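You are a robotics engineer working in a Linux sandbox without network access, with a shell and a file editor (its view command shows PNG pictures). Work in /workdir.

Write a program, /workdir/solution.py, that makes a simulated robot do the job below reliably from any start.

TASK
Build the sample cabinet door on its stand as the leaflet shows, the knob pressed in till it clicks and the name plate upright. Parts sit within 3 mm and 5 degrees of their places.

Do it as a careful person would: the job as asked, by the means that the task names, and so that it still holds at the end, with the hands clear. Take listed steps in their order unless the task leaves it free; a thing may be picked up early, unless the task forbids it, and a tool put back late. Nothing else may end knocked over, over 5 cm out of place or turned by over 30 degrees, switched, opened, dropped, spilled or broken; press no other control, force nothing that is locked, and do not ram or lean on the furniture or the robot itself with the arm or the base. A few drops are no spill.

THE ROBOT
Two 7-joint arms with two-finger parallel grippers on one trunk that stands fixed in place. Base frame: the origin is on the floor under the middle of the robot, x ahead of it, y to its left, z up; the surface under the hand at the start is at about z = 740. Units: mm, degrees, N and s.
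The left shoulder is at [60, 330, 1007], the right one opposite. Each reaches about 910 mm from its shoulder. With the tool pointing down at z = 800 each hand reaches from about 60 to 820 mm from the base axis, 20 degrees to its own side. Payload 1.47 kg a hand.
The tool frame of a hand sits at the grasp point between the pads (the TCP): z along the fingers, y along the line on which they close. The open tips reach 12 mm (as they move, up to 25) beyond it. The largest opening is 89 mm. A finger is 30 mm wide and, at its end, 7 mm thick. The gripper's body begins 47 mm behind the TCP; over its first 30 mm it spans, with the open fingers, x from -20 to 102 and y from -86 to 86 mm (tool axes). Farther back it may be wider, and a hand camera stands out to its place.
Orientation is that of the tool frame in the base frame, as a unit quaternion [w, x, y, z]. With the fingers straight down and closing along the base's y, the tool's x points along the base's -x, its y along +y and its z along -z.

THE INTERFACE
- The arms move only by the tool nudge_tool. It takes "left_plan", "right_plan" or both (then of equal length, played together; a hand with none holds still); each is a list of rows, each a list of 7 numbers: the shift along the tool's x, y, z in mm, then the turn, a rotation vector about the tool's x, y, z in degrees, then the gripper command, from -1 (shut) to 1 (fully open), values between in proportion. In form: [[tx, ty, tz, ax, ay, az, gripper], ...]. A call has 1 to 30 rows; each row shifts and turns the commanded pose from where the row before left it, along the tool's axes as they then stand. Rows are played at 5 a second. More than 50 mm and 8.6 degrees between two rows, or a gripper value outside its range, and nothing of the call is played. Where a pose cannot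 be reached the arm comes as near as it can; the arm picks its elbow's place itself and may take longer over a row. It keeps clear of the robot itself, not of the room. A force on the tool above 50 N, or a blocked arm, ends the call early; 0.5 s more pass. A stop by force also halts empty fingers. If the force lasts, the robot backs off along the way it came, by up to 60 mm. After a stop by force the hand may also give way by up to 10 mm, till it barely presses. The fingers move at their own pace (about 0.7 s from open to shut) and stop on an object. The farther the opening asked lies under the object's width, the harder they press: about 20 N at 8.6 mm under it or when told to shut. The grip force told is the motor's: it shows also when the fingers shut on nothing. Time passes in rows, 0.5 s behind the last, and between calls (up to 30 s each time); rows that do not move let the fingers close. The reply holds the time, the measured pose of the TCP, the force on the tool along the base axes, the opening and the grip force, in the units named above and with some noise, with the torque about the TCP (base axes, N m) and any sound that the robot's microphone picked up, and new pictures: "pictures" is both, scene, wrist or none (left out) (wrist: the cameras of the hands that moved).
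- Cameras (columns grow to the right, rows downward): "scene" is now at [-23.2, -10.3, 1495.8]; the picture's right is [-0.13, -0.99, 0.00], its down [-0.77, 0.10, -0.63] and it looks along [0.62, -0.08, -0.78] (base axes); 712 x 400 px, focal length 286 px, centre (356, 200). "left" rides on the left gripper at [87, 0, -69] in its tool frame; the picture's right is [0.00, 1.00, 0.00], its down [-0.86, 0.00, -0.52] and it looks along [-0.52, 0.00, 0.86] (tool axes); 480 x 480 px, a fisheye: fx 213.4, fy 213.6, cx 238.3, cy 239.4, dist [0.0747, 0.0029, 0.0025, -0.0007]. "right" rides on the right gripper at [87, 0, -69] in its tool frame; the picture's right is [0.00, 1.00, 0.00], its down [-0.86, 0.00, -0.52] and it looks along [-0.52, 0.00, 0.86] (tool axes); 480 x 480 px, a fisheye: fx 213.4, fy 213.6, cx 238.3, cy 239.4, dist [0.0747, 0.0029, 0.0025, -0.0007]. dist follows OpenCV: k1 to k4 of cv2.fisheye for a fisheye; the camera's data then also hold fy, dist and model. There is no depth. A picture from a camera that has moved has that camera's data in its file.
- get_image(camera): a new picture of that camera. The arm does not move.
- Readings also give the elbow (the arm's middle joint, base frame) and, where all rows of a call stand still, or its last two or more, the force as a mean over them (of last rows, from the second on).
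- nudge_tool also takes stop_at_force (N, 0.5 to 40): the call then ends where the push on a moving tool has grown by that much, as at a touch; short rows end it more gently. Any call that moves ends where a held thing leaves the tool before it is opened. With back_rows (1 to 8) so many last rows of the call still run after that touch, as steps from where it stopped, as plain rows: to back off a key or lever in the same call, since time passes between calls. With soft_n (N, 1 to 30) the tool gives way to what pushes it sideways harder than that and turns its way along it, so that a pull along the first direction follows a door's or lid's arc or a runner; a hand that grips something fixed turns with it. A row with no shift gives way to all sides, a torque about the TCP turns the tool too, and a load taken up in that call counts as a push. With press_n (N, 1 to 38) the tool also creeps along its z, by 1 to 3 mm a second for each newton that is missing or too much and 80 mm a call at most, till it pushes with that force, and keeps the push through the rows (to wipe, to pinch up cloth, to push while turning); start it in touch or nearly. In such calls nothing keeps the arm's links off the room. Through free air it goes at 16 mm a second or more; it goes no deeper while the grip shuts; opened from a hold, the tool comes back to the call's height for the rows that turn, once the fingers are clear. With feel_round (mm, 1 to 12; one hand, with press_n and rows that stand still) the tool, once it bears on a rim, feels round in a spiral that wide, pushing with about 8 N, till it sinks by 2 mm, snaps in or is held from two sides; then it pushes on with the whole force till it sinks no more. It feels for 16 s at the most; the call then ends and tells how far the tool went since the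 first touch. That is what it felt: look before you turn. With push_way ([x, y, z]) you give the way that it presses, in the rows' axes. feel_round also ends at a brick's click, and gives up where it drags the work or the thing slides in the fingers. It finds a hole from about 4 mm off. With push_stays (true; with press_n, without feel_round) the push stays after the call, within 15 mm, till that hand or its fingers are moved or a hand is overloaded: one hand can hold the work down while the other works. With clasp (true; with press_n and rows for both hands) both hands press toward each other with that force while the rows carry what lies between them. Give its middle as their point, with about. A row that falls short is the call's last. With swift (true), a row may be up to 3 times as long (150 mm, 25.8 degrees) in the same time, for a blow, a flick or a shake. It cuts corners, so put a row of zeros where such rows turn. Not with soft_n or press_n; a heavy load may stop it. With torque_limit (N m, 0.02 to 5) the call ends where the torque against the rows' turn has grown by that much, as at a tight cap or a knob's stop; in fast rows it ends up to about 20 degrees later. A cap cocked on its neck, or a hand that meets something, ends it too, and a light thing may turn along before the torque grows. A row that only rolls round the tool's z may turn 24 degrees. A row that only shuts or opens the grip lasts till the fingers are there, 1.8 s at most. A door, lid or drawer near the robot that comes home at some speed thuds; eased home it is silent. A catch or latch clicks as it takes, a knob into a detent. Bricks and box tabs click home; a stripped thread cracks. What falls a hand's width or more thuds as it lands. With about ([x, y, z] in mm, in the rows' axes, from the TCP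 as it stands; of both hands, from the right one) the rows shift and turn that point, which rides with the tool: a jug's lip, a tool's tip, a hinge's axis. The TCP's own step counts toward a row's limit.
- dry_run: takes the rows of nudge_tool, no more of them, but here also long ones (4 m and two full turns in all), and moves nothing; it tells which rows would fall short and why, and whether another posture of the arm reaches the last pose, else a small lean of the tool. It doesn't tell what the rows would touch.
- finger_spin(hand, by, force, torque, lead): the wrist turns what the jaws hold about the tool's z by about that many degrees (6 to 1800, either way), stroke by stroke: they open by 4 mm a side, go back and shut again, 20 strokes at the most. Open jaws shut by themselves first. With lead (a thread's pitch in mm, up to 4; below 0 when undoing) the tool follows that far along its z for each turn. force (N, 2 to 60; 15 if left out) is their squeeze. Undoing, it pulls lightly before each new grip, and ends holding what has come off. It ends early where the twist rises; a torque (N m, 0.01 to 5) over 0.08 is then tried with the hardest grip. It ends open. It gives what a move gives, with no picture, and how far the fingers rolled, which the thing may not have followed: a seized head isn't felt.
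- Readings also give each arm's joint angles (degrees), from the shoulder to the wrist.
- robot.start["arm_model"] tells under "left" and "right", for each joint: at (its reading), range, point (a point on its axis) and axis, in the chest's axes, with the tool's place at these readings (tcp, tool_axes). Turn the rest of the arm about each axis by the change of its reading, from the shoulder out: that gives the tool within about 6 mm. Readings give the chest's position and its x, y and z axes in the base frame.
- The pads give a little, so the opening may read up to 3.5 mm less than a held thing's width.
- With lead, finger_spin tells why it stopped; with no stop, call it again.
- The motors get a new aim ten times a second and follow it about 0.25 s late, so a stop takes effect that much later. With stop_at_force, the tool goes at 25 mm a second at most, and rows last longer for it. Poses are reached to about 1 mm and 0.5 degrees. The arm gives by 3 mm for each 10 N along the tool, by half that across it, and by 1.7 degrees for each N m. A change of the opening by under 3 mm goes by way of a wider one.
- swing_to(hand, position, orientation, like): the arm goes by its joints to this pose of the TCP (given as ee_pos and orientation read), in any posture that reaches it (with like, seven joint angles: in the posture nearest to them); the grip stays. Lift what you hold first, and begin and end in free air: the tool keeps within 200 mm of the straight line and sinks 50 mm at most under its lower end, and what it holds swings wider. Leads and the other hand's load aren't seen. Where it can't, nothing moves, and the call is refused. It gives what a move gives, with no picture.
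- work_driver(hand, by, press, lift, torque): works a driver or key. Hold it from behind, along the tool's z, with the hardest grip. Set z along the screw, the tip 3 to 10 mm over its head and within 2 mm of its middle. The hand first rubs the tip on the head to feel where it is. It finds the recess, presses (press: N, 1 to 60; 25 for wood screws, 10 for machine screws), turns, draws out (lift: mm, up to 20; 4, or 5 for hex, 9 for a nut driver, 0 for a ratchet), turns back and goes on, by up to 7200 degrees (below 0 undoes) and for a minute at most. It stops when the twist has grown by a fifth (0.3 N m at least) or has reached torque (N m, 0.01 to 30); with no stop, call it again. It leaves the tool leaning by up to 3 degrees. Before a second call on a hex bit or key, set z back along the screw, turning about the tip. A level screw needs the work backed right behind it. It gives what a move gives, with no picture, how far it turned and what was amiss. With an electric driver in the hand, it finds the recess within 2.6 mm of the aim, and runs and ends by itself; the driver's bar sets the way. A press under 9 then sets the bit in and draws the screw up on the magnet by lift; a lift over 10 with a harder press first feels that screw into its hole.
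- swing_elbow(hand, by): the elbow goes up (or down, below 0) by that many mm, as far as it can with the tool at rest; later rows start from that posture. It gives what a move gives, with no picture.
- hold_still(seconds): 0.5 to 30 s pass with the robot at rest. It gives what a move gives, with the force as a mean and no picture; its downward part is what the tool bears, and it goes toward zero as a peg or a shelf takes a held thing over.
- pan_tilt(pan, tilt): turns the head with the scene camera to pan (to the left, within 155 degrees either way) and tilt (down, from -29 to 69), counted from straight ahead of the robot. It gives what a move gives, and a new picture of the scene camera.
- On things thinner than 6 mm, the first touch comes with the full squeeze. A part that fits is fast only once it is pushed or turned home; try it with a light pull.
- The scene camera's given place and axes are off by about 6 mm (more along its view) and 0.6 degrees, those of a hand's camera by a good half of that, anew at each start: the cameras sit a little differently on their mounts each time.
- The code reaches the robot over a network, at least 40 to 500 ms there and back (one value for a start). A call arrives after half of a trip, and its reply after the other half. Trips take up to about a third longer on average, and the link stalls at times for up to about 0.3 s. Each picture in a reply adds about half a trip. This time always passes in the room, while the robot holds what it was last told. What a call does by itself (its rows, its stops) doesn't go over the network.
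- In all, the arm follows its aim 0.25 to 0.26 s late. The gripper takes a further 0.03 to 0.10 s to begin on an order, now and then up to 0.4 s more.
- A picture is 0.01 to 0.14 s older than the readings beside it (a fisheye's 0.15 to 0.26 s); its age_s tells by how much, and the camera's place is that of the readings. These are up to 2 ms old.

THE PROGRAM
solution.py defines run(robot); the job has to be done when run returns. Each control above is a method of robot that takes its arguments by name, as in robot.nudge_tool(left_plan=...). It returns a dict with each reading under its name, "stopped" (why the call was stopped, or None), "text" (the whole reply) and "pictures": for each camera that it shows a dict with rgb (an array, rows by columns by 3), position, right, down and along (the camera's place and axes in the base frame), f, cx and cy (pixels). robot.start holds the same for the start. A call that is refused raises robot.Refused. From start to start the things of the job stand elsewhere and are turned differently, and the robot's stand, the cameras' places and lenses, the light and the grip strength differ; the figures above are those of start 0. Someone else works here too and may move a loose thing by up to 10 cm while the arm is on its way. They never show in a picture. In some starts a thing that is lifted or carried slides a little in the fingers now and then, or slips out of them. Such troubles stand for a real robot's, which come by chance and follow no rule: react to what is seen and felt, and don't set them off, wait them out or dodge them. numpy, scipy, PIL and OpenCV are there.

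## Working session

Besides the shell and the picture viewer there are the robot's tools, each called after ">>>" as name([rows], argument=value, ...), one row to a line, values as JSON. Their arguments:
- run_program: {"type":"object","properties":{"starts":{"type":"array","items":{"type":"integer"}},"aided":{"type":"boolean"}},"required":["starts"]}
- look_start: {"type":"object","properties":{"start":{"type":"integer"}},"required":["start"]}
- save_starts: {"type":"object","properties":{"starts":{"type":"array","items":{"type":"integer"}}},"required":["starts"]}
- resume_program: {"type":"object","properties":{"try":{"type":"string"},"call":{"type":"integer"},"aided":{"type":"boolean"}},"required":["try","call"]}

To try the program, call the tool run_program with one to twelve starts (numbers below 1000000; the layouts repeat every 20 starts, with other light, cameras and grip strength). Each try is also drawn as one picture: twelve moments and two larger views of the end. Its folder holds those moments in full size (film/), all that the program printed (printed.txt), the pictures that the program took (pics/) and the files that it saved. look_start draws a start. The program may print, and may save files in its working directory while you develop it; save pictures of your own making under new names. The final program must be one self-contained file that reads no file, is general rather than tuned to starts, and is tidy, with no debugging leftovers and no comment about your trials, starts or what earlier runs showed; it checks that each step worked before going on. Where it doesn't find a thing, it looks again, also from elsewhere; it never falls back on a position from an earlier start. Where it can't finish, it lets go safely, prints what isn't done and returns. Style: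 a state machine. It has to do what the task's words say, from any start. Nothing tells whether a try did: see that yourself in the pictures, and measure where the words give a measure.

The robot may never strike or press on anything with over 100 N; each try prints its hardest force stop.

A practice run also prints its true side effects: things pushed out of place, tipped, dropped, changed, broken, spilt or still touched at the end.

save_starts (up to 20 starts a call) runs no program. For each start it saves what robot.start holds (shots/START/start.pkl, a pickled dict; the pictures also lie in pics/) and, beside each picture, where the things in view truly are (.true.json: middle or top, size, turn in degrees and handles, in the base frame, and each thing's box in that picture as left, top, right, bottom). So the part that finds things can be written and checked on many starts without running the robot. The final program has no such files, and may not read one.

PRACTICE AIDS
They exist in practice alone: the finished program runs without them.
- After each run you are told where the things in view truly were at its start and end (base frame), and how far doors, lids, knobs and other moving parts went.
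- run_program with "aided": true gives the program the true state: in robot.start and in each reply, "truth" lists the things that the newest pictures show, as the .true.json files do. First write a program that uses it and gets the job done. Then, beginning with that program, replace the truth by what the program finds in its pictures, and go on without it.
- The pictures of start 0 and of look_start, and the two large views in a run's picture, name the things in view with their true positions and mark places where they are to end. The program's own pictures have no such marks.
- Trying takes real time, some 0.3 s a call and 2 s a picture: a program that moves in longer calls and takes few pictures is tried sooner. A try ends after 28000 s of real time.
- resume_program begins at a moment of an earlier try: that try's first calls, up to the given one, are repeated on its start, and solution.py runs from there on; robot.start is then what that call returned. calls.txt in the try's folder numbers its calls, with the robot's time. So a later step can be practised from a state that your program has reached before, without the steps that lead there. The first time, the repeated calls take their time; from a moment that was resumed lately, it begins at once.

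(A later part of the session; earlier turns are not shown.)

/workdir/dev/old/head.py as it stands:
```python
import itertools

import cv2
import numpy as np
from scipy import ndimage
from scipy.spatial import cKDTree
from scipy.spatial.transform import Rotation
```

```bash
cd /workdir/dev; cat head.py geo.py shapes.py kin.py
```

```text
"""Builds the sample cabinet door on its stand.

The program keeps a model of the bench made of boxes. It finds the things in pictures,
plans every grasp and arm motion against that model, looks again before each grasp and
each joint, and makes the joints by touch.
"""
from collections import namedtuple

import cv2
import numpy as np
from scipy import ndimage
from scipy.sparse.csgraph import dijkstra
from scipy.spatial.transform import Rotation


# ---------------------------------------------------------------- geometry

X, Y, Z = np.eye(3)


def vec(*a):
    return np.array(a, float)


def norm(v):
    return np.linalg.norm(v, axis=-1)


def unit(v):
    return v / (norm(v)[..., None] + 1e-12)


def rot(axis, deg=1.0):
    """Matrix of the rotation vector axis * deg, in degrees."""
    return cv2.Rodrigues(np.radians(np.asarray(axis, float) * deg))[0]


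def rotvec(R):
    return Rotation.from_matrix(R).as_rotvec(degrees=True)


def spins(axis, deg):
    """Rotation matrices about one axis (or one axis each) for an array of angles."""
    return Rotation.from_rotvec(np.radians(deg)[:, None] * axis).as_matrix()


def turned(R, v):
    return (R @ v[..., None])[..., 0]


def back(R):
    return np.swapaxes(R, -1, -2)


def angle_about(axis, u, v):
    """The turn about axis that takes u toward v."""
    across = (u * v).sum(-1) - (axis * u).sum(-1) * (axis * v).sum(-1)
    return np.degrees(np.arctan2((axis * np.cross(u, v)).sum(-1), across))


def pose(p=(0, 0, 0), R=None):
    T = np.eye(4)
    T[:3, 3] = p
    if R is not None:
        T[:3, :3] = R
    return T


def inv(T):
    return pose(-T[:3, :3].T @ T[:3, 3], T[:3, :3].T)


def apply(T, P):
    return P @ T[:3, :3].T + T[:3, 3]


def shifted(T, d):
    return pose(T[:3, 3] + d, T[:3, :3])


def pivot(point, axis, deg):
    """The motion that turns about an axis through a point."""
    R = rot(axis, deg)
    return pose(point - R @ point, R)


def flat_pose(x, y, z, yaw):
    return pose((x, y, z), rot(Z, yaw))


def yaw_of(T):
    return np.degrees(np.arctan2(T[1, 0], T[0, 0]))


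def gap(A, B):
    """Distance (mm) and angle (degrees) between two poses."""
    c = (np.trace(A[:3, :3].T @ B[:3, :3]) - 1) / 2
    return norm(A[:3, 3] - B[:3, 3]), np.degrees(np.arccos(np.clip(c, -1, 1)))


def blend(A, B, t):
    turn = rotvec(A[:3, :3].T @ B[:3, :3])
    return pose(A[:3, 3] + t * (B[:3, 3] - A[:3, 3]), A[:3, :3] @ rot(turn, t))


def sweep(T, d, step=8.0):
    """The poses that T passes through on a shift by d."""
    return np.array([shifted(T, d * t) for t in np.linspace(0, 1, int(norm(d) / step) + 2)])


def tool_pose(p, z, x):
    """Tool frame at p with the fingers along z and the camera's side toward x."""
    z = unit(np.asarray(z, float))
    x = unit(x - z * (x @ z))
    return pose(p, np.column_stack([x, np.cross(z, x), z]))


def downward(p, yaw, lean=0.0):
    """Tool pose with the fingers down; at yaw 0 the camera is on the robot's side."""
    return pose(p, rot(Z, yaw) @ rot(Y, 180 - lean))


def box(x0, x1, y0, y1, z0, z1):
    return np.array([[x0, y0, z0], [x1, y1, z1]], float)


def centred(sx, sy, z0, z1, x=0.0, y=0.0):
    return box(x - sx / 2, x + sx / 2, y - sy / 2, y + sy / 2, z0, z1)


def corners(b):
    return np.array([[b[i, 0], b[j, 1], b[k, 2]] for i in (0, 1) for j in (0, 1) for k in (0, 1)])


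def solids(T, boxes):
    """Boxes at each of these poses, as rows: middle, three axes, half sizes."""
    T, boxes = np.reshape(T, (-1, 1, 4, 4)), np.reshape(boxes, (-1, 2, 3))
    out = np.empty((len(T), len(boxes), 5, 3))
    out[:, :, 0] = turned(T[..., :3, :3], boxes.mean(1)) + T[..., :3, 3]
    out[:, :, 1:4] = back(T[..., :3, :3])
    out[:, :, 4] = (boxes[:, 1] - boxes[:, 0]) / 2
    return out


def clearance(A, B, enough=40.0):
    """For each set of solids in A, its least gap from the solids B (by separating axes)."""
    least, each, A = np.full(len(A), enough), A.shape[1], A.reshape(-1, 5, 3)
    d = A[:, None, 0] - B[None, :, 0]
    outside = np.maximum(np.abs(np.einsum('abk,bik->abi', d, B[:, 1:4], optimize=True)) - B[:, 4], 0)
    i, j = np.nonzero(norm(outside) - norm(A[:, 4])[:, None] < enough)
    a, b = A[i], B[j]
    mixed = np.cross(a[:, 1:4, None], b[:, None, 1:4]).reshape(-1, 9, 3)
    axes = np.hstack([a[:, 1:4], b[:, 1:4], unit(mixed + 1e-6 * a[:, 1:2])])
    extent = sum((np.abs(axes @ back(s[:, 1:4])) * s[:, 4:]).sum(2) for s in (a, b))
    np.minimum.at(least, i // each, (np.abs(turned(axes, d[i, j])) - extent).max(1))
    return least


def unhidden(eye, P, blocks):
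    """Which points can be seen from the eye past these solids."""
    clear = np.ones(len(P), bool)
    for s in blocks:
        origin, D = s[1:4] @ (eye - s[0]), (P - eye) @ s[1:4].T + 1e-9
        t0, t1 = (-s[4] - origin) / D, (s[4] - origin) / D
        near, far = np.minimum(t0, t1).max(1), np.maximum(t0, t1).min(1)
        clear &= (near > far) | (far < 0) | (near > 1)
    return clear


# ---------------------------------------------------------------- the kit

TABLE = 740.0

# Colours as logarithms against the table's: brightness, red over blue, green over both. Middles, then spreads.
BROWN, WOOD, PAINT, BLACK, BRASS = range(5)
TONES = np.array([[(-0.25, 0.62, -0.035), (0.35, 0.14, 0.025)], [(0.05, 0.73, 0.04), (0.35, 0.12, 0.02)],
                  [(0.65, 0.36, 0.0), (0.4, 0.11, 0.025)], [(-1.8, 0.15, 0.0), (0.8, 0.4, 0.1)],
                  [(0.0, 1.5, 0.2), (0.8, 0.55, 0.15)]], np.float32)

# Where a thing may be gripped: the point between the pads, the axis they close on, the
# width there, how far the tips go past that point, and how unwelcome that grip is.
Handle = namedtuple('Handle', 'point axis width beyond cost')


def outline(b, z):
    """The four edges of a box at height z."""
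    c = [(b[0, 0], b[0, 1], z), (b[1, 0], b[0, 1], z), (b[1, 0], b[1, 1], z), (b[0, 0], b[1, 1], z)]
    return [(c[i], c[(i + 1) % 4]) for i in range(4)]


def rim(sx, sy, z, x=0.0, y=0.0):
    return outline(centred(sx, sy, z, z, x, y), z)


def posts(b):
    """The four upright edges of a box."""
    return [(a, (a[0], a[1], b[1, 2])) for a, _ in outline(b, b[0, 2])]


def wire(b):
    return outline(b, b[0, 2]) + outline(b, b[1, 2]) + posts(b)


def ring(radius, z, sides=12):
    c = [(radius * np.cos(a), radius * np.sin(a), z) for a in np.arange(sides + 1) * 2 * np.pi / sides]
    return list(zip(c, c[1:]))


def tilts(axis, *angles):
    return [rot(axis, a) for a in angles]


class Shape:
    """A thing in its own frame.

    tones, boxes: what it is made of. lines: the edges that show. turns: the motions that leave it
    the same. rests: the ways it can lie on the table, of which the first `usual` are the likely ones.
    """

    def __init__(self, tones, boxes, lines, handles=(), turns=(), rests=(np.eye(3),), usual=1):
        self.tones, self.boxes, self.lines = tones, np.array(boxes), np.array(lines, float)
        self.handles, self.turns, self.rests, self.usual = handles, [np.eye(4), *turns], rests, usual
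        samples = []
        for a, b in self.lines:
            length = norm(b - a)
            n, inset = int(np.sqrt(length) * 3), min(0.3, 1.2 / length)
            points = a + np.linspace(inset, 1 - inset, n)[:, None] * (b - a)
            samples.append(np.column_stack([points, np.tile(np.r_[unit(b - a), length / n], (n, 1))]))
        samples = np.vstack(samples)
        self.points, self.ways, self.spacing = samples[:, :3], samples[:, 3:6], samples[:, 6]
        self.corners = np.vstack([corners(b) for b in self.boxes])
        self.middle = (self.corners.min(0) + self.corners.max(0)) / 2
        self.radius = norm(self.corners - self.middle).max()

    def resting(self, R):
        """The pose, turned by R, in which the shape rests on the table with its middle over the origin."""
        x, y, _ = R @ self.middle
        return pose((-x, -y, TABLE - (self.corners @ R[2]).min()), R)

    def joined(self, other, seat):
        """This shape with another one set squarely into it."""
        boxes = [*self.boxes, *np.sort(apply(seat, other.boxes), axis=1)]
        return Shape(self.tones + other.tones, boxes, [*self.lines, *apply(seat, other.lines)])


def stile_shape(side, marks, turns):
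    """A stile with its groove on this side along x."""
    b = centred(38, 19, 0, 212)
    lines = wire(b) + [((19 * side, y, 0), (19 * side, y, 212)) for y in (-3.2, 3.2)] + marks
    handles = [Handle(vec(0, 0, z), axis, width, beyond, cost + extra)
               for z, cost in ((187, 0), (150, 1), (106, 1), (25, 3))
               for axis, width, beyond, extra in ((Y, 19, 12, 0), (X, 38, 5, 1.5))]
    return Shape([PAINT], [b], lines, handles, turns, tilts(X, 0, 90, 270, 180) + tilts(Y, 90, 270))


HALF_TURN = pose(R=rot(Z, 180))
MORTISE, SLOT, HOLE = 76.0, -42.0, pose((4.5, -9.5, 167.5), rot(X, 90))
STAND = Shape([BROWN], [centred(240, 130, 0, 32)],
              rim(240, 130, 32) + rim(70.4, 4.4, 32, 0, SLOT) + rim(38, 19, 32, -MORTISE, 10) + rim(38, 19, 32, MORTISE, 10))
PLAIN = stile_shape(1, [], [pivot(106 * Z, X, 180)])
DRILLED = stile_shape(-1, list(apply(HOLE, np.array(rim(7.5, 7.5, 0)))), [])
RAIL = Shape([PAINT, WOOD], [centred(114, 19, 0, 38), centred(130, 6, 0, 29)],
             wire(centred(114, 19, 0, 38)) + [((-57, y, 38), (57, y, 38)) for y in (-3.2, 3.2)],
             [Handle(vec(x, 0, 19), Y, 19, 3, abs(x) / 15) for x in (0, -20, 20, -38, 38)] + [Handle(19 * Z, Z, 38, 0, 3)],
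             [HALF_TURN], tilts(X, 0, 180, 90), usual=2)
PANEL = Shape([PAINT], [centred(130, 6, 0, 132)], wire(centred(130, 6, 0, 132)),
              [Handle(vec(x, 0, 117), Y, 6, 13, abs(x) / 20) for x in (0, -25, 25)], [HALF_TURN], tilts(X, 90))
CROWN = Shape([PAINT] * 2, [centred(217, 45, 16, 23), centred(200, 28, 0, 16)], rim(217, 45, 23),
              [Handle(vec(x, 0, 18), Y, 45, 11, abs(x) / 20) for x in (0, -35, 35)], [HALF_TURN])
PLATE = Shape([BRASS], [centred(70, 4, 0, 50)], wire(centred(70, 4, 0, 50)), [Handle(41 * Z, X, 70, 10, 0)], rests=tilts(X, 90))
KNOB = Shape([BLACK] * 3, [centred(26, 26, 28, 37), centred(13, 13, 10, 13), centred(6.4, 6.4, 0, 28)],
             wire(centred(26, 26, 28, 37)) + posts(centred(6.4, 6.4, 0, 10)) + posts(centred(7.6, 7.6, 13, 28)) + ring(7.5, 11.5),
             [Handle(z * Z, axis, 26, beyond, cost) for axis in (X, Y) for z, beyond, cost in ((34, 8, 0), (31, 2.5, 2))],
             [pose(R=R) for R in tilts(Z, 90, 180, 270)], tilts(X, 0, 180, 73, 90), usual=4)
STILE_HOLDER = Shape([WOOD], [centred(130, 170, 0, 30)], rim(130, 170, 30))
PANEL_HOLDER = Shape([WOOD], [centred(148, 130, 0, 28)], rim(148, 130, 28))
LEAFLET = Shape([PAINT], [box(-212, 212, 0, 12, 0, 300)], [e for e in wire(box(-210, 210, 0, 0, 0, 297)) if e[0] != e[1]],
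                rests=tilts(X, -27))

# The things by name, and for those that come in a holder, that holder and their places in it.
KIT = {'stand': STAND, 'stile holder': STILE_HOLDER, 'panel holder': PANEL_HOLDER, 'leaflet': LEAFLET,
       'crown': CROWN, 'lower rail': RAIL, 'upper rail': RAIL, 'knob': KNOB,
       'plain stile': PLAIN, 'drilled stile': DRILLED, 'panel': PANEL, 'name plate': PLATE}
PACKED = {'plain stile': ('stile holder', (33, 58, 8)), 'drilled stile': ('stile holder', (-33, 5, 8)),
          'panel': ('panel holder', (0, 35, 8)), 'name plate': ('panel holder', (0, -40, 8))}

# One joint: the part, its seat in the stand's frame (x to the viewer's right, y to the back), the way
# it goes in, how far it goes from first contact, and how much of that it may slide by itself.
Step = namedtuple('Step', 'part seat way travel slide')

STEPS = [Step('plain stile', pose((-MORTISE, 10, 10)), -Z, 22, 0),
         Step('drilled stile', pose((MORTISE, 10, 10)), -Z, 22, 0),
         Step('lower rail', pose((0, 10, 32)), -Z, 190, 130),
         Step('panel', pose((0, 10, 61)), -Z, 161, 0),
         Step('upper rail', pose((0, 10, 222), rot(X, 180)), -Z, 38, 0),
         Step('crown', pose((0, 10, 214)), -Z, 8, 0),
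         Step('knob', pose((MORTISE, 10, 10)) @ HOLE @ pose(-10 * Z), Y, 10, 0),
         Step('name plate', pose((0, SLOT, 10)), -Z, 22, 0)]


class Body:
    """A shape at a pose: in the base frame, or in the frame of the hand that holds it; None while unknown.

    It may sit in another body, its base. Each fit to pictures sets how much of its
    edges was in sight (seen) and how much of that was found there (found).
    """

    def __init__(self, shape, T=None, hand=None):
        self.shape, self.T, self.hand = shape, T, hand
        self.base, self.seat = None, None
        self.seen, self.found = 0.0, 0.0

    @property
    def support(self):
        return self.found / (self.seen + 2)

    @property
    def evidence(self):
        return self.found - 0.4 * self.seen

    @property
    def middle(self):
        return apply(self.T, self.shape.middle)

    def placed(self, tools):
        return tools[self.hand] @ self.T if self.hand else self.T

    def solids(self, tools):
        return solids(self.placed(tools), self.shape.boxes)[0]


# ---------------------------------------------------------------- hand and arm

HANDS = ('left', 'right')
WIDEST = 89.0
HAND_BOXES = [box(-22, 30, -53, 53, -80, -47), box(-38, 38, -56, 56, -160, -77), box(20, 108, -22, 22, -105, -47),
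              box(20, 80, -12, 12, -135, -100), box(-42, 42, -42, 42, -195, -160)]


def tip_reach(opening):
    """How far the finger tips reach beyond the TCP."""
    return np.sqrt(55.0 ** 2 - (opening / 2 - 8.9) ** 2) - 30.0


def finger_boxes(opening):
    """Pads, ribs and links of both fingers, in the tool frame."""
    w, t = opening / 2, tip_reach(opening)
    one = [box(-15, 15, w, w + 7, t - 38, t), box(-8, 8, w, w + 15, t - 38, t - 14),
           box(-20, 20, w + 1, w + 23, t - 52, t - 33), box(-20, 20, w * 0.7, w + 42, -60, t - 46)]
    return one + [np.sort(b * (1, -1, 1), axis=0) for b in one]


def hand_boxes(opening):
    return finger_boxes(opening) + HAND_BOXES


class Chain:
    """One arm's joints and links. Its model is kept as it stands with all joints at zero."""

    def __init__(self, model, chest):
        self.limits = np.array(model['range'], float)
        M, points, axes = chest, [], []
        for at, point, axis in zip(model['at'], np.array(model['point']), unit(np.array(model['axis']))):
            points.append(apply(M, point))
            axes.append(M[:3, :3] @ axis)
            M = M @ pivot(point, axis, -at)
        self.points, self.axes = np.array(points), np.array(axes)
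        self.tool = M @ pose(model['tcp'], np.array(model['tool_axes']).T)
        self.side = np.sign(self.points[0, 1])
        self.easy = vec(*model['at'][:6], 0)
        shoulder, elbow, wrist = self.points[[0, 3, 4]]
        self.links = {2: [shoulder + box(-60, 60, -60, 60, -60, 230), elbow + box(-90, 60, -95, 95, -70, 60)],
                      3: [elbow + box(-130, 0, -70, 70, -20, 130), wrist + box(-50, 50, -50, 50, -220, -100)],
                      4: [wrist + box(-48, 48, -85, 85, -110, 45)],
                      5: [wrist + box(-120, 0, -48, 48, -65, 60)]}

    def forward(self, Q):
        """Tool poses and the links' solids for rows of joint angles."""
        Q = np.reshape(Q, (-1, 7))
        M, links = np.eye(4), []
        for k, (point, axis) in enumerate(zip(self.points, self.axes)):
            step = np.tile(np.eye(4), (len(Q), 1, 1))
            step[:, :3, :3] = spins(axis, Q[:, k])
            step[:, :3, 3] = point - step[:, :3, :3] @ point
            M = M @ step
            if k in self.links:
                links.append(solids(M, self.links[k]))
        return M @ self.tool, np.hstack(links)

    def postures(self, T):
        """The joint angles that reach T, found by stepping through the last joint, and their costs."""
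        a, (shoulder, elbow, wrist, flange) = self.axes, self.points[[0, 3, 4, 6]]
        G = T @ inv(self.tool)
        q7 = np.arange(-168.0, 169.0, 3.0)
        R7 = spins(a[6], -q7)
        W = apply(G, turned(R7, wrist - flange) + flange)
        upper, fore = elbow - shoulder, wrist - elbow
        lu, lf, reach = norm(upper), norm(fore), norm(W - shoulder)
        ok = (reach < lu + lf - 8) & (reach > 150)
        if not ok.any():
            return np.zeros((0, 7)), np.zeros(0)
        q7, Rw, W, reach = q7[ok], G[:3, :3] @ R7[ok], W[ok], reach[ok]
        bend = np.degrees(np.arccos((reach ** 2 - lu ** 2 - lf ** 2) / (2 * lu * lf)))
        q4 = (angle_about(a[3], fore, upper) + bend + 90) % 360 - 90
        R4 = spins(a[3], q4)
        have, want = unit(upper + turned(R4, fore)), unit(W - shoulder)
        hinge = unit(np.cross(have, want))
        Ra = spins(hinge, angle_about(hinge, have, want))
        roll, pitch = turned(Ra @ R4, a[4]), turned(Rw, a[5])
        C = (roll * want).sum(1) * (pitch * want).sum(1)
        A, B = (roll * pitch).sum(1) - C, (np.cross(want, roll) * pitch).sum(1)
        ratio = -C / (np.hypot(A, B) + 1e-9)
        found = []
        for way in (1, -1):
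            Rs = spins(want, np.degrees(np.arctan2(B, A) + way * np.arccos(np.clip(ratio, -1, 1)))) @ Ra
            M = back(Rs @ R4) @ Rw
            q5, q6 = angle_about(a[4], a[5], turned(M, a[5])), angle_about(a[5], turned(back(M), a[4]), a[4])
            lean = turned(Rs, a[2])
            for flip in (1, -1):
                q2 = flip * np.degrees(np.arccos(np.clip(lean @ a[2], -1, 1)))
                R2 = spins(a[1], q2)
                q1 = angle_about(a[0], turned(R2, a[2]), lean)
                q3 = angle_about(a[2], a[1], turned(back(spins(a[0], q1) @ R2) @ Rs, a[1]))
                rows = np.column_stack([q1, q2, q3, q4, q5, q6, q7, shoulder + turned(Rs, upper), reach])
                found.append(rows[np.abs(ratio) < 1])
        found = np.vstack(found)
        room = np.minimum(found[:, :7] - self.limits[:, 0], self.limits[:, 1] - found[:, :7])
        ok = (room.min(1) > 6) & (found[:, 9] > shoulder[2] - 60)
        q, E, reach, room = found[ok, :7], found[ok, 7:10], found[ok, 10], room[ok]
        cost = (np.maximum(0, 1 - room / 35) ** 2).sum(1) * 3
        cost += ((shoulder[2] + lu - E[:, 2]) / 150) ** 2 + (np.maximum(0, 400 - self.side * E[:, 1]) / 150) ** 2
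        cost += np.minimum((np.maximum(0, q[:, 1] + 25) / 25) ** 2, 2.0)
        cost += (np.maximum(0, reach - 600) / 30) ** 2 + (q[:, 4] / 90) ** 2 + (np.abs(q[:, 2]) > 120) * 2.0
        return q, cost
```

```bash
cd /workdir/dev; cat plan.py
```

```text
# ---------------------------------------------------------------- planning

# The table, the camera's mast and the feet of the two arms.
FIXTURES = solids(np.eye(4), [box(-300, 1200, -1500, 1500, TABLE - 100, TABLE), box(-300, 0, -80, 80, TABLE, 1600),
                              centred(130, 130, TABLE, 1000, 60, 330), centred(130, 130, TABLE, 1000, 60, -330)])[0]
BACK_OFF, LIFT, HOVER = 60.0, 45.0, 25.0

# A way to hold a part: the tool's pose in the part's frame and the width between the pads.
Grasp = namedtuple('Grasp', 'hand G width cost')
# A pick: its cost, the opening with which the hand comes in, and its stretch.
Pick = namedtuple('Pick', 'cost opening stretch')
# A stretch of straight moves: its cost, the posture to begin it in, and the tool's pose there.
Stretch = namedtuple('Stretch', 'cost q T')
# A pose for a part, with its way in, travel and slide as in a Step.
Goal = namedtuple('Goal', 'T way travel slide cost')
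# How a held part gets to a goal, and how far short of it the hand lets go.
Delivery = namedtuple('Delivery', 'cost goal short stretch')
Plan = namedtuple('Plan', 'cost grasp pick delivery')


def slack(width):
    """The opening with which the hand lets go of a thing of this width."""
    return min(WIDEST, width + 14)


def grasps(shape):
    """Each hand on each handle, coming from every side, either way round."""
    for handle in shape.handles:
        first = -X if handle.axis[2] else -Z
        for angle in range(0, 360, 15):
            z = rot(handle.axis, angle) @ first
            tcp = handle.point + z * (handle.beyond - tip_reach(handle.width))
            for side in (1, -1):
                for hand in HANDS:
                    yield Grasp(hand, tool_pose(tcp, z, side * np.cross(handle.axis, z)), handle.width, handle.cost)


def joint_distance(a, b):
    return np.abs((a - b) * vec(1, 1, 1, 1, 0.6, 0.6, 0.4)).sum(-1)


def lean_cost(T):
    """Fingers that point down are liked best."""
    lean = np.degrees(np.arccos(np.clip(-T[2, 2], -1, 1)))
    return lean / 40 + (lean / 50) ** 2 if lean < 105 else np.inf


class Planner:
    """Finds grasps, postures and routes that keep hands, arms and loads clear of the things on the bench."""

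    def __init__(self, chains, bench):
        self.chains, self.bench = chains, bench
        self.unknown = []
        self.random = np.random.default_rng(0)

    def obstacles(self, *without):
        """The fixtures, the space not known to be free, and all that no hand holds."""
        return np.vstack([FIXTURES, solids(np.eye(4), self.unknown)[0]] + [b.solids({}) for b in self.bench.known(*without) if not b.hand])

    def stretch(self, hand, poses, obstacles, near):
        """The best posture at the first pose, not far from near, from which the arm can pass through them all."""
        chain, later = self.chains[hand], None
        for T in poses[::-1]:
            Q, cost = chain.postures(T)
            if later is not None and len(Q):
                allowed = 25 + gap(T, later[2])[0] / 5
                change = np.abs(Q[:, None] - later[0]).max(2)
                cost = cost + np.where(change < allowed, later[1] + change / 40, np.inf).min(1)
            Q, cost = Q[np.isfinite(cost)], cost[np.isfinite(cost)]
            if not len(Q):
                return None
            room = clearance(chain.forward(Q)[1][:, 2:], obstacles)
            if room.max() < 6:
                return None
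            later = Q[room >= 6], (cost + (40 - room) / 20)[room >= 6], T
        cost = later[1] / len(poses) + (joint_distance(later[0], near) / 250) ** 2
        return Stretch(cost.min(), later[0][cost.argmin()], poses[0])

    def pick(self, body, grasp):
        """The way in to this grasp and up with the body, if there is one."""
        T = body.T @ grasp.G
        if not np.isfinite(lean_cost(T)):
            return None
        everything = self.obstacles()
        way_in, way_up = sweep(T, -BACK_OFF * T[:3, 2]), sweep(T, LIFT * Z)
        shut = clearance(solids(way_up, hand_boxes(grasp.width)), self.obstacles(body)).min()
        for spare, extra in ((26, 0), (16, 0), (9, 1)):
            opening = min(WIDEST, grasp.width + spare)
            room = min(shut, clearance(solids(way_in, hand_boxes(opening)), everything).min())
            if room >= 3:
                found = self.stretch(grasp.hand, [way_in[-1], T, way_up[-1]], everything, self.chains[grasp.hand].easy)
                return found and Pick(found.cost + max(0, 10 - room) / 4 + extra, opening, found)
        return None

    def place(self, body, grasp, near, goal):
        """The delivery of a body, held so, to a goal."""
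        T = goal.T @ grasp.G
        if not np.isfinite(lean_cost(T)):
            return None
        obstacles, boxes = self.obstacles(body), hand_boxes(slack(grasp.width))
        way_in = sweep(T, -(goal.travel + HOVER) * goal.way, 4.0)[::-1]
        free = np.minimum.accumulate(clearance(solids(way_in, boxes), obstacles)) >= 3
        if not free[0]:
            return None
        end = way_in[free][-1]
        short = gap(end, T)[0]
        if short > goal.slide + 0.01:
            return None
        way_out = sweep(end, -(BACK_OFF + max(0, goal.travel - short - 60)) * T[:3, 2])
        room = clearance(solids(np.vstack([way_in[free], way_out]), boxes), obstacles).min()
        found = room >= 2.5 and self.stretch(grasp.hand, [way_in[0], end, way_out[-1]], obstacles, near)
        if not found:
            return None
        cost = goal.cost + found.cost + lean_cost(T) + (max(0, 10 - room) / 4 if not short else short / 30 + 2)
        return Delivery(cost, goal, short, found)

    def direct(self, body, goals, barred=(), patience=60):
        """The best plan in which one grasp takes a body to one of the goals, or None."""
        options = []
        for grasp in grasps(body.shape):
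            cost = grasp.cost + lean_cost(body.T @ grasp.G) + sum(4 for b in barred if b.hand == grasp.hand and gap(grasp.G, b.G)[1] < 20)
            if np.isfinite(cost):
                options += [(cost + goal.cost + lean_cost(goal.T @ grasp.G), cost, grasp, goal) for goal in goals]
        best, picks = None, {}
        for least, cost, grasp, goal in sorted(options, key=lambda o: o[0]):
            if least + 1.0 >= (best.cost if best else np.inf) or patience <= 0:
                break
            if id(grasp) not in picks:
                picks[id(grasp)] = self.pick(body, grasp)
            pick = picks[id(grasp)]
            delivery = pick and self.place(body, grasp, pick.stretch.q, goal)
            if delivery:
                patience -= 1
                if not best or cost + pick.cost + delivery.cost < best.cost:
                    best = Plan(cost + pick.cost + delivery.cost, grasp, pick, delivery)
        return best

    def lay_goals(self, body, spots, worth):
        """Goals on the table for a body; worth gives the cost of each of its rests."""
        shape, goals, others = body.shape, [], self.obstacles(body)[1:]
        rooms = clearance(np.array([solids(pose(spot), centred(1, 1, 0, 1))[0] for spot in spots]), others, 150.0)
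        for k in np.argsort(-rooms)[:3]:
            for R, cost in zip(shape.rests, worth):
                for yaw in range(0, 360, 45):
                    T = flat_pose(*spots[k][:2], 0, yaw) @ shape.resting(R)
                    if clearance(solids(T, shape.boxes), others)[0] > 25:
                        goals += [Goal(T @ turn, -Z, 0, 8, cost + (150 - rooms[k]) / 50) for turn in shape.turns]
        return goals

    def by_table(self, body, goals, spots, barred):
        """The best plan that lays a body down so that a second grasp can take it to the goals."""
        start, worth = body.T, []
        for R in body.shape.rests:
            trial = self.lay_goals(body, spots, [0] * len(body.shape.rests))
            body.T = shifted(body.shape.resting(R), apply(trial[0].T, body.shape.middle) * (1, 1, 0)) if trial else start
            onward = self.direct(body, goals, patience=5)
            body.T = start
            worth.append(onward.cost if onward else 30.0 if abs(R[2] @ start[2, :3]) < 0.9 else np.inf)
        return self.direct(body, self.lay_goals(body, spots, worth), barred)

    def route(self, hand, start, end, boxes, load, obstacles):
        """Postures that lead from start to end by straight joint moves, or None."""
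        chain = self.chains[hand]

        def room(Q):
            tools, links = chain.forward(Q)
            parts = [links[:, 2:], solids(tools, boxes)] + ([solids(tools @ load.T, load.shape.boxes)] if load else [])
            return clearance(np.hstack(parts), obstacles, 25.0), tools[:, :3, 3]

        ends, places = room([start, end])

        def free(Q):
            have, at = room(Q)
            need = np.minimum(ends - 1, 0.7 * ends) + 0.08 * norm(at[:, None] - places)
            return have >= np.minimum(need.min(1), 22)

        nodes, barred, passed = [start, end], set(), set()
        for noise in (0, 0, 0, 12, 25, 40):
            Q = np.array(nodes)
            length = joint_distance(Q[:, None], Q) + 25
            for i, j in barred:
                length[i, j] = length[j, i] = 0
            for _ in range(150):
                before = dijkstra(length, indices=1, return_predecessors=True)[1]
                if before[0] < 0:
                    break
                path = [0]
                while path[-1] != 1:
                    path.append(before[path[-1]])
                for i, j in set(zip(path, path[1:])) - passed:
                    if not free(np.linspace(Q[i], Q[j], int(np.abs(Q[i] - Q[j]).max() / 1.5) + 3)).all():
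                        barred.add((i, j))
                        length[i, j] = length[j, i] = 0
                        break
                    passed.add((i, j))
                else:
                    return Q[path]
            more = self.waypoints(chain, start, end, noise)
            nodes += list(more[free(more)])
        return None

    def waypoints(self, chain, start, end, noise):
        """Random postures above and beside the straight way from start to end."""
        found = []
        for t in np.clip(self.random.uniform(-0.4, 1.4, 24), 0, 1):
            q = start + t * (end - start)
            offset = self.random.normal(0, 70, 3) * self.random.uniform(0, 2) + Z * self.random.uniform(0, 200)
            Q, cost = chain.postures(shifted(chain.forward(q)[0][0], offset))
            if len(Q):
                q = Q[(np.abs(Q - q).max(1) + 3 * cost).argmin()]
            found.append(q + self.random.normal(0, 1, 7) * noise)
        return np.clip(found, chain.limits[:, 0] + 6, chain.limits[:, 1] - 6)
```

```bash
cd /workdir/dev; cat vision.py find.py
```

```text
# ---------------------------------------------------------------- pictures and edge fitting

def grown(blocks, by):
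    return blocks + vec(0, 0, 0, 0, by)[:, None]


class View:
    """One picture, its lens, where camera and hands were, and the robot's solids that stood in its way."""

    def __init__(self, name, data, mount, tools, blocks):
        self.name, self.mount, self.tools, self.blocks = name, mount, tools, blocks
        self.image = data['rgb'].astype(np.float32)
        self.light = 255 * (self.image / 255) ** 2.2
        self.given = pose(data['position'], np.column_stack([data['right'], data['down'], data['along']]))
        self.focal = vec(data['f'], data.get('fy', data['f']))
        self.centre = vec(data['cx'], data['cy'])
        self.dist = data.get('dist')

    @property
    def T(self):
        return self.given @ pose(self.mount[:3], rot(self.mount[3:]))

    def pixel(self, C):
        """Pixels of points given in the camera's frame."""
        if self.dist is None:
            return self.centre + self.focal * C[..., :2] / np.maximum(C[..., 2:], 1.0)
        r = np.hypot(C[..., 0], C[..., 1]) + 1e-9
        a = np.arctan2(r, C[..., 2])
        k, s = self.dist, a * a
        scale = a * (1 + s * (k[0] + s * (k[1] + s * (k[2] + s * k[3])))) / r
        return self.centre + self.focal * C[..., :2] * scale[..., None]

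    def project(self, P):
        return self.pixel(apply(inv(self.T), P))

    def inside(self, uv):
        """Which pixels show the room; a hand camera has a round picture with the palm at its foot."""
        h, w = self.image.shape[:2]
        ok = (uv > 3).all(-1) & (uv[..., 0] < w - 4) & (uv[..., 1] < h - 4)
        if self.dist is not None:
            ok &= (norm(uv - self.centre) < 258) & (uv[..., 1] < 362)
        return ok

    def sample(self, uv, image=None):
        image = self.image if image is None else image
        grid = uv.reshape(-1, uv.shape[-2], 2).astype(np.float32)
        out = cv2.remap(image, grid, None, cv2.INTER_LINEAR, borderMode=cv2.BORDER_REPLICATE)
        return out.reshape(uv.shape[:-1] + image.shape[2:])

    def visible(self, P, bodies=()):
        """Which points are in the picture and hidden neither by these bodies nor by the robot."""
        blocks = [grown(self.blocks, 1.5)] + [grown(b.solids(self.tools), -0.15) for b in bodies]
        ok = self.inside(self.project(P))
        ok[ok] = unhidden(self.T[:3, 3], P[ok], np.vstack(blocks))
        return ok


class Track:
    """The edges found in one view near those of one body."""

    KEPT = 3

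    def __init__(self, view, body, others, reach):
        self.view, self.body = view, body
        shape, T = body.shape, body.placed(view.tools)
        P = apply(T, shape.points)
        uv = view.project(P)
        way = view.project(P + shape.ways @ T[:3, :3].T) - uv
        size = norm(way)
        ok = view.visible(P, [body] + [b for b in others if b is not body]) & (size > 0.12)
        self.points, uv, way = shape.points[ok], uv[ok], unit(way[ok])
        self.weight = np.minimum(size[ok] * shape.spacing[ok] / 3, 1.0)
        self.normal = np.column_stack([-way[:, 1], way[:, 0]])
        if not ok.any():
            return
        steps = np.arange(-reach - 1.5, reach + 1.51, 0.5)
        line = uv[:, None] + steps[:, None] * self.normal[:, None]
        profile = np.mean([view.sample(line + s * way[:, None], view.light) for s in (-1.5, -0.5, 0.5, 1.5)], axis=0)
        slope = norm(profile[:, 3:] - profile[:, :-3])
        level = norm(profile[:, 3:] + profile[:, :-3]) / 2
        steps = (steps[3:] + steps[:-3]) / 2
        a, b, c = slope[:, :-2], slope[:, 1:-1], slope[:, 2:]
        contrast = np.where((b > a) & (b >= c), 0.45 * b / (level[:, 1:-1] + 10), 0)
        place = steps[1:-1] + 0.25 * (a - c) / np.minimum(a - 2 * b + c, -1e-6)
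        best = np.argsort(-contrast, axis=1)[:, :self.KEPT]
        contrast = np.take_along_axis(contrast, best, 1)
        self.strength = np.clip((contrast - 0.025) / 0.1, 0, 1) * np.sqrt(contrast / (contrast[:, :1] + 1e-6))
        self.found = np.take_along_axis(place, best, 1) + (uv * self.normal).sum(1)[:, None]

    def linearise(self, scale):
        """Misses (px), weights, and their slopes by the body's and the camera's six motions."""
        view = self.view
        M = inv(view.T) @ self.body.placed(view.tools)
        C = apply(M, self.points)
        at = (view.pixel(C) * self.normal).sum(1)
        slope = np.column_stack([((view.pixel(C + 0.1 * e) * self.normal).sum(1) - at) * 10 for e in (X, Y, Z)])
        misses = self.found - at[:, None]
        weights = self.strength / (1 + (misses / scale) ** 2) ** 2
        pick = weights.argmax(1)[:, None]
        own = slope @ M[:3, :3]
        by_body = np.hstack([own, np.radians(np.cross(self.points, own))])
        by_camera = -np.hstack([slope, np.radians(np.cross(C, slope))])
        miss, weight = np.take_along_axis(misses, pick, 1)[:, 0], np.take_along_axis(weights, pick, 1)[:, 0]
        return miss, weight * self.weight, by_body, by_camera


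def fit(jobs, others=(), reaches=(6, 3, 2), mounts=()):
    """Moves bodies (and camera mounts) till their edges lie on those in the pictures.

    jobs: (body, views, motions); the columns of motions are the likely moves of the body in its own frame.
    """
    mount_moves = np.diag([3.0, 3.0, 4.0, 0.4, 0.4, 0.4])
    edges = np.cumsum([0] + [m.shape[1] for _, _, m in jobs] + [6] * len(mounts))
    spans = [slice(a, b) for a, b in zip(edges, edges[1:])]
    total = np.concatenate([np.zeros(edges[len(jobs)])] + [mount / np.diag(mount_moves) for mount in mounts])
    others = list(others) + [b for b, _, _ in jobs if b not in others]
    for reach in reaches:
        tracks = [(k, Track(v, b, others, reach)) for k, (b, views, _) in enumerate(jobs) for v in views]
        tracks = [(k, t) for k, t in tracks if len(t.points)]
        for scale in (reach * 0.7, reach * 0.5, reach * 0.4, reach * 0.4):
            H, g = np.eye(len(total)), -total
            for k, track in tracks:
                miss, weight, by_body, by_camera = track.linearise(scale)
                J = np.zeros((len(miss), len(total)))
                J[:, spans[k]] = by_body @ jobs[k][2]
                for mount, span in zip(mounts, spans[len(jobs):]):
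                    if mount is track.view.mount:
                        J[:, span] = by_camera @ mount_moves
                weight = weight / scale ** 2
                H, g = H + J.T @ (J * weight[:, None]), g + J.T @ (weight * miss)
            step = np.linalg.solve(H, g)
            total = total + step
            for (body, _, motions), span in zip(jobs, spans):
                move = motions @ step[span]
                body.T = body.T @ pose(move[:3], rot(move[3:]))
            for mount, span in zip(mounts, spans[len(jobs):]):
                mount += mount_moves @ step[span]
    for k, (body, _, _) in enumerate(jobs):
        mine = [t for n, t in tracks if n == k]
        body.seen = sum(t.weight.sum() for t in mine)
        body.found = sum(t.linearise(1.5)[1].sum() for t in mine)


def moves(T, shift, turn, centre=None):
    """Likely motions of a body at T: mm along and degrees about the axes of the frame that T is given in."""
    R, arm = T[:3, :3].T, np.zeros(3) if centre is None else T[:3, 3] - centre
    columns = [np.r_[R @ e, 0, 0, 0] * s for e, s in zip((X, Y, Z), shift) if s]
    columns += [np.r_[R @ np.radians(np.cross(e, arm)), R @ e] * a for e, a in zip((X, Y, Z), turn) if a]
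    return np.column_stack(columns)


def table_moves(body, shift=10.0, turn=6.0):
    """Likely motions of a body that rests on something level."""
    return moves(body.T, (shift, shift, 0), (0, 0, turn), body.middle)


# ---------------------------------------------------------------- finding things

BINS = 12


def open_sight(view, bodies):
    """A mask of the pixels that show neither the robot nor these bodies."""
    h, w = view.image.shape[:2]
    mask = view.inside(np.dstack(np.meshgrid(np.arange(w), np.arange(h))).astype(float)).astype(np.uint8)
    lattice = np.array(np.meshgrid(*[np.linspace(-1, 1, 5)] * 3)).reshape(3, -1).T
    for s in np.vstack([grown(view.blocks, 2.0)] + [b.solids(view.tools) for b in bodies]):
        C = apply(inv(view.T), s[0] + (lattice * s[4]) @ s[1:4])
        C = C[C[:, 2] > 0.2 * norm(C)]
        if len(C) > 2:
            cv2.fillConvexPoly(mask, cv2.convexHull(view.pixel(C).round().astype(np.int32)), 0)
    return mask


def tone(picture):
    r, g, b = np.moveaxis(np.log(picture + 6), -1, 0)
    return np.stack([(r + g + b) / 3, r - b, g - (r + b) / 2], -1)


def table_tone(view):
    """The table's colour in this picture: that of the bluer half of what shows of its middle."""
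    P = np.dstack(np.meshgrid(np.arange(220, 740, 8.0), np.arange(-550, 350, 8.0), TABLE)).reshape(-1, 3)
    P = P[view.visible(P)]
    if len(P) < 50:
        return vec(4.5, -0.5, 0.0)
    tones = tone(view.sample(view.project(P)[None])[0])
    return np.median(tones[tones[:, 1] < np.percentile(tones[:, 1], 10) + 0.2], axis=0)


def template(shape, rest, spacing):
    """What shows of a resting shape from above: points on its edges, their ways, points on its faces, their tones."""
    def along(length, fewest, most):
        n = int(np.clip(length / spacing, fewest, most))
        return (np.arange(n) + 0.5) / n

    edges, faces = [], []
    for a, b in apply(rest, shape.lines):
        if abs(unit(b - a)[2]) < 0.93:
            edges += [np.r_[a + t * (b - a), unit(b - a)] for t in along(norm(b - a), 2, 10)]
    for (low, high), colour in zip(shape.boxes, shape.tones):
        for k in np.nonzero(np.abs(rest[2, :3]) > 0.25)[0]:
            shares = [[float(rest[2, k] > 0)] if i == k else 0.1 + 0.8 * along(high[i] - low[i], 1, 5) for i in range(3)]
            faces += [np.r_[apply(rest, low + t * (high - low)), colour] for t in np.reshape(np.meshgrid(*shares), (3, -1)).T]
    blocks = grown(solids(rest, shape.boxes)[0], 0.4)
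    edges, faces = (rows[unhidden(Z * 1e5, rows[:, :3] + Z * 2, blocks)] for rows in map(np.array, (edges, faces)))
    return edges[:, :3], edges[:, 3:], faces[:, :3], faces[:, 3].astype(int)


class TopView:
    """Pictures laid onto level planes over a patch of the table, to search them for shapes."""

    def __init__(self, views, x, y, cell, hidden=(), blur=0):
        self.views, self.cell, self.blur = views, cell, blur
        self.xs, self.ys = np.arange(*x, cell), np.arange(*y, cell)
        self.masks = [open_sight(v, hidden) for v in views]
        self.tables = [table_tone(v).astype(np.float32) for v in views]
        self.layers = {}

    def layer(self, z):
        """At height z: how plainly an edge runs through each place (by direction, then in any), and each tone's match."""
        if z in self.layers:
            return self.layers[z]
        P = np.dstack(np.meshgrid(self.xs, self.ys, z, indexing='ij'))
        count = np.full(P.shape[:2], 0.02, np.float32)
        total = count * np.float32([0.35] * (BINS + 1) + [0.5] * len(TONES))[:, None, None]
        for view, mask, table in zip(self.views, self.masks, self.tables):
            C = apply(inv(view.T), P)
            uv = cv2.resize(view.pixel(C).astype(np.float32), None, fx=2, fy=2)
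            shown = cv2.erode(view.sample(uv, mask), np.ones((7, 7), np.uint8))[::2, ::2] * (C[..., 2] > 0)
            weight = (shown * 500.0 * max(view.T[2, 3] - z, 0) / (C * C).sum(2)).astype(np.float32)
            picture = tone(cv2.resize(view.sample(uv), P.shape[1::-1], interpolation=cv2.INTER_AREA)) - table
            gx, gy = (cv2.Sobel(picture[..., :2], -1, *order) / 4 for order in ((0, 1), (1, 0)))
            xx, yy, xy = (gx * gx).sum(2), (gy * gy).sum(2), (gx * gy).sum(2)
            strength = np.clip((np.sqrt(xx + yy) - 0.06) / 0.2, 0, 1)
            for k, a in enumerate(np.arange(BINS + 1, dtype=np.float32) * 2 * np.pi / BINS):
                match = (np.cos(a) * (yy - xx) - np.sin(a) * 2 * xy) / (xx + yy + 1e-6)
                edge = strength * np.clip((match - 0.55) / 0.3, 0, 1) if k < BINS else strength * 0.7
                total[k] += cv2.dilate(edge, np.ones((2 * self.blur + 1,) * 2, np.uint8)) * weight
            for k, (middle, spread) in enumerate(TONES):
                total[BINS + 1 + k] += weight / (1 + (np.maximum(np.abs(picture - middle) / spread - 0.7, 0) ** 2).sum(2)) ** 2
            count += weight
        self.layers[z] = total / count
        return self.layers[z]

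    def mean(self, P, channels, i, j):
        """The mean of the layers' channels under the points P, moved to each of the places i, j."""
        total = 0
        for (x, y, z), k in zip(P, channels):
            rows = np.clip(i + round(x / self.cell), 0, len(self.xs) - 1)
            columns = np.clip(j + round(y / self.cell), 0, len(self.ys) - 1)
            total = total + self.layer(4 * round(z / 4))[k].take(rows * len(self.ys) + columns)
        return total / len(P)

    def search(self, shape, rest, yaws, n=3):
        """The n best places of a shape that rests so, turned by one of these angles, as (score, pose)."""
        edges, ways, faces, tones = template(shape, rest, 2.5 * self.cell)
        best, turn = np.zeros((2, len(self.xs), len(self.ys)))
        i, j = np.indices(best.shape).reshape(2, -1)
        near = np.argsort(norm(faces[:, :2]))[:5]
        likely = ndimage.maximum_filter(self.mean(faces[near], BINS + 1 + tones[near], i, j).reshape(best.shape), 3).ravel()
        keep = np.argsort(-likely)[:20000]
        i, j = i[keep], j[keep]
        for yaw in yaws:
            R = rot(Z, yaw)
            bins = np.round((np.arctan2(ways[:, 1], ways[:, 0]) + np.radians(yaw)) / np.pi * BINS).astype(int) % BINS
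            score = self.mean(edges @ R.T, np.where(np.abs(ways[:, 2]) > 0.4, BINS, bins), i, j)
            score *= 0.25 + 0.75 * self.mean(faces @ R.T, BINS + 1 + tones, i, j)
            better = score > best[i, j]
            best[i[better], j[better]], turn[i[better], j[better]] = score[better], yaw
        smooth = best + 0.1 * cv2.blur(best, (5, 5))
        i, j = np.nonzero(smooth == ndimage.maximum_filter(smooth, 7))
        return [(best[i[k], j[k]], flat_pose(self.xs[i[k]], self.ys[j[k]], 0, turn[i[k], j[k]]) @ rest)
                for k in np.argsort(-smooth[i, j])[:n]]


def surroundings(body, views, others):
    """The top view of the patch within which someone may have moved a body."""
    radius = body.shape.radius
    return TopView(views, *(body.middle[:2, None] + vec(-1, 1) * (115 + radius)), min(2.5, radius / 15), others)


def locate(shape, top, others, rests, yaws=(0, 360)):
    """The body of this shape that best explains the pictures of a top view, or None."""
    steps = int((yaws[1] - yaws[0]) / min(15, np.degrees(1.5 * top.cell / shape.radius))) + 2
    hits = [hit for rest in rests for hit in top.search(shape, rest, np.linspace(*yaws, steps))]
    hits.sort(key=lambda hit: -hit[0])
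    best, most = None, 0.0
    for score, T in hits[:8]:
        if score < max(0.3, 0.6 * hits[0][0]):
            break
        for turn in (0, 180) if yaws[1] - yaws[0] > 180 else (0,):
            body = Body(shape, pivot(apply(T, shape.middle), Z, turn) @ T)
            fit([(body, top.views, table_moves(body))], others, (7, 4, 2))
            crowded = any(clearance(body.solids({})[None], b.solids(top.views[0].tools))[0] < -6 for b in others)
            if body.evidence * score > most and not crowded:
                best, most = body, body.evidence * score
    return best


class Bench(dict):
    """The things on the bench by name, and what the pictures tell of their places."""

    def __init__(self):
        super().__init__({name: Body(shape) for name, shape in KIT.items()})
        for name, (holder, place) in PACKED.items():
            self[name].base, self[name].seat = self[holder], pose(place)

    def known(self, *without):
        return [b for b in self.values() if b.T is not None and b not in without]

    def family(self, body):
        """The base that a body sits in, or the body itself, and then all that sits in that."""
        root = body.base or body
        return [root] + [b for b in self.values() if b.base is root]

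    def whole(self, body):
        """A body's family as one new body."""
        root, *riders = self.family(body)
        shape = root.shape
        for rider in riders:
            shape = shape.joined(rider.shape, rider.seat)
        return Body(shape, root.T)

    def put(self, body, T):
        """Sets the pose of a body's family; None forgets it."""
        root, *riders = self.family(body)
        root.T = T
        for rider in riders:
            rider.T = None if T is None else T @ rider.seat

    def find(self, body, views, anyhow=False):
        """Searches for a body's family, near its place if it has one; anyhow: also in unlikely rests."""
        whole, others = self.whole(body), self.known(*self.family(body))
        shape = whole.shape
        if whole.T is not None:
            top = surroundings(whole, views, others)
        elif shape is LEAFLET:
            top = TopView(views[:1], (550, 1080), (-520, 350), 6, others, blur=1)
        else:
            top = TopView(views, (150, 900), (-720, 480), *((4, others, 1) if shape.radius > 100 else (2.5, others)))
        rests = [shape.resting(R) for R in shape.rests[:None if anyhow else shape.usual]]
        found = locate(shape, top, others, rests, (-130, -50) if shape is LEAFLET else (0, 360))
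        if found and found.support > 0.42:
            self.put(body, found.T)
            return True
        return False

    def follow(self, body, views):
        """Brings the place of a body's family up to date, also if it was moved. False if it is not to be seen."""
        whole, others = self.whole(body), self.known(*self.family(body))
        rest = shifted(whole.T, -whole.middle * (1, 1, 0))
        rival = locate(whole.shape, surroundings(whole, views, others), others, [rest], (-50, 50))
        fit([(whole, views, table_moves(whole, 3, 2))], others)
        if rival and rival.support > 0.5 and rival.evidence > 1.15 * whole.evidence + 2:
            whole = rival
        if whole.support > 0.33:
            self.put(body, whole.T)
        self.last = whole
        return whole.support > 0.33

    def in_hand(self, part, anchor, views):
        """Fits a held part from where it was known to lie, or from farther off if it has plainly slid since."""
        others, down = self.known(part), -views[0].tools[part.hand][2, :3] * (1, 0, 1)
        stay = Body(part.shape, anchor, part.hand)
        fit([(stay, views, moves(anchor, (0.8, 0.4, 0.8), (0.5, 0.6, 0.5), np.zeros(3)))], others, (3, 2))
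        best, most = stay, 1.04 * stay.found + 1
        for slide in (2, 7):
            for turn in (0, -5, 5, -11, 11) if part.shape.radius > 30 else (0,):
                trial = Body(part.shape, shifted(pivot(np.zeros(3), Y, turn) @ anchor, slide * down), part.hand)
                fit([(trial, views, moves(trial.T, (2, 0.4, 2), (0.5, 3 if part.shape.radius > 30 else 0.6, 0.5), np.zeros(3)))], others, (6, 3, 2))
                distance, angle = gap(inv(anchor), inv(trial.T))
                worth = trial.found * min(1, stay.seen / max(trial.seen, 1)) - 0.3 * (distance + angle)
                if worth > most:
                    best, most = trial, worth
        D = best.T @ inv(anchor)
        log('  held', D[:3, 3], rotvec(D[:3, :3]), best.support, stay.found, best.found, 'SLID' * (best is not stay))
        part.T = best.T
        return best is not stay

    def calibrate(self, views, mounts):
        """Fits the cameras' mounts and the things' places to all these pictures at once."""
        roots = [b for b in self.known(self['leaflet'], self['knob']) if not b.base and not b.hand]
        wholes = [self.whole(b) for b in roots]
        others = self.known(*[member for b in roots for member in self.family(b)])
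        fit([(w, views, table_moves(w)) for w in wholes], others, (8, 5, 3, 2), mounts)
        for root, whole in zip(roots, wholes):
            self.put(root, whole.T)
```

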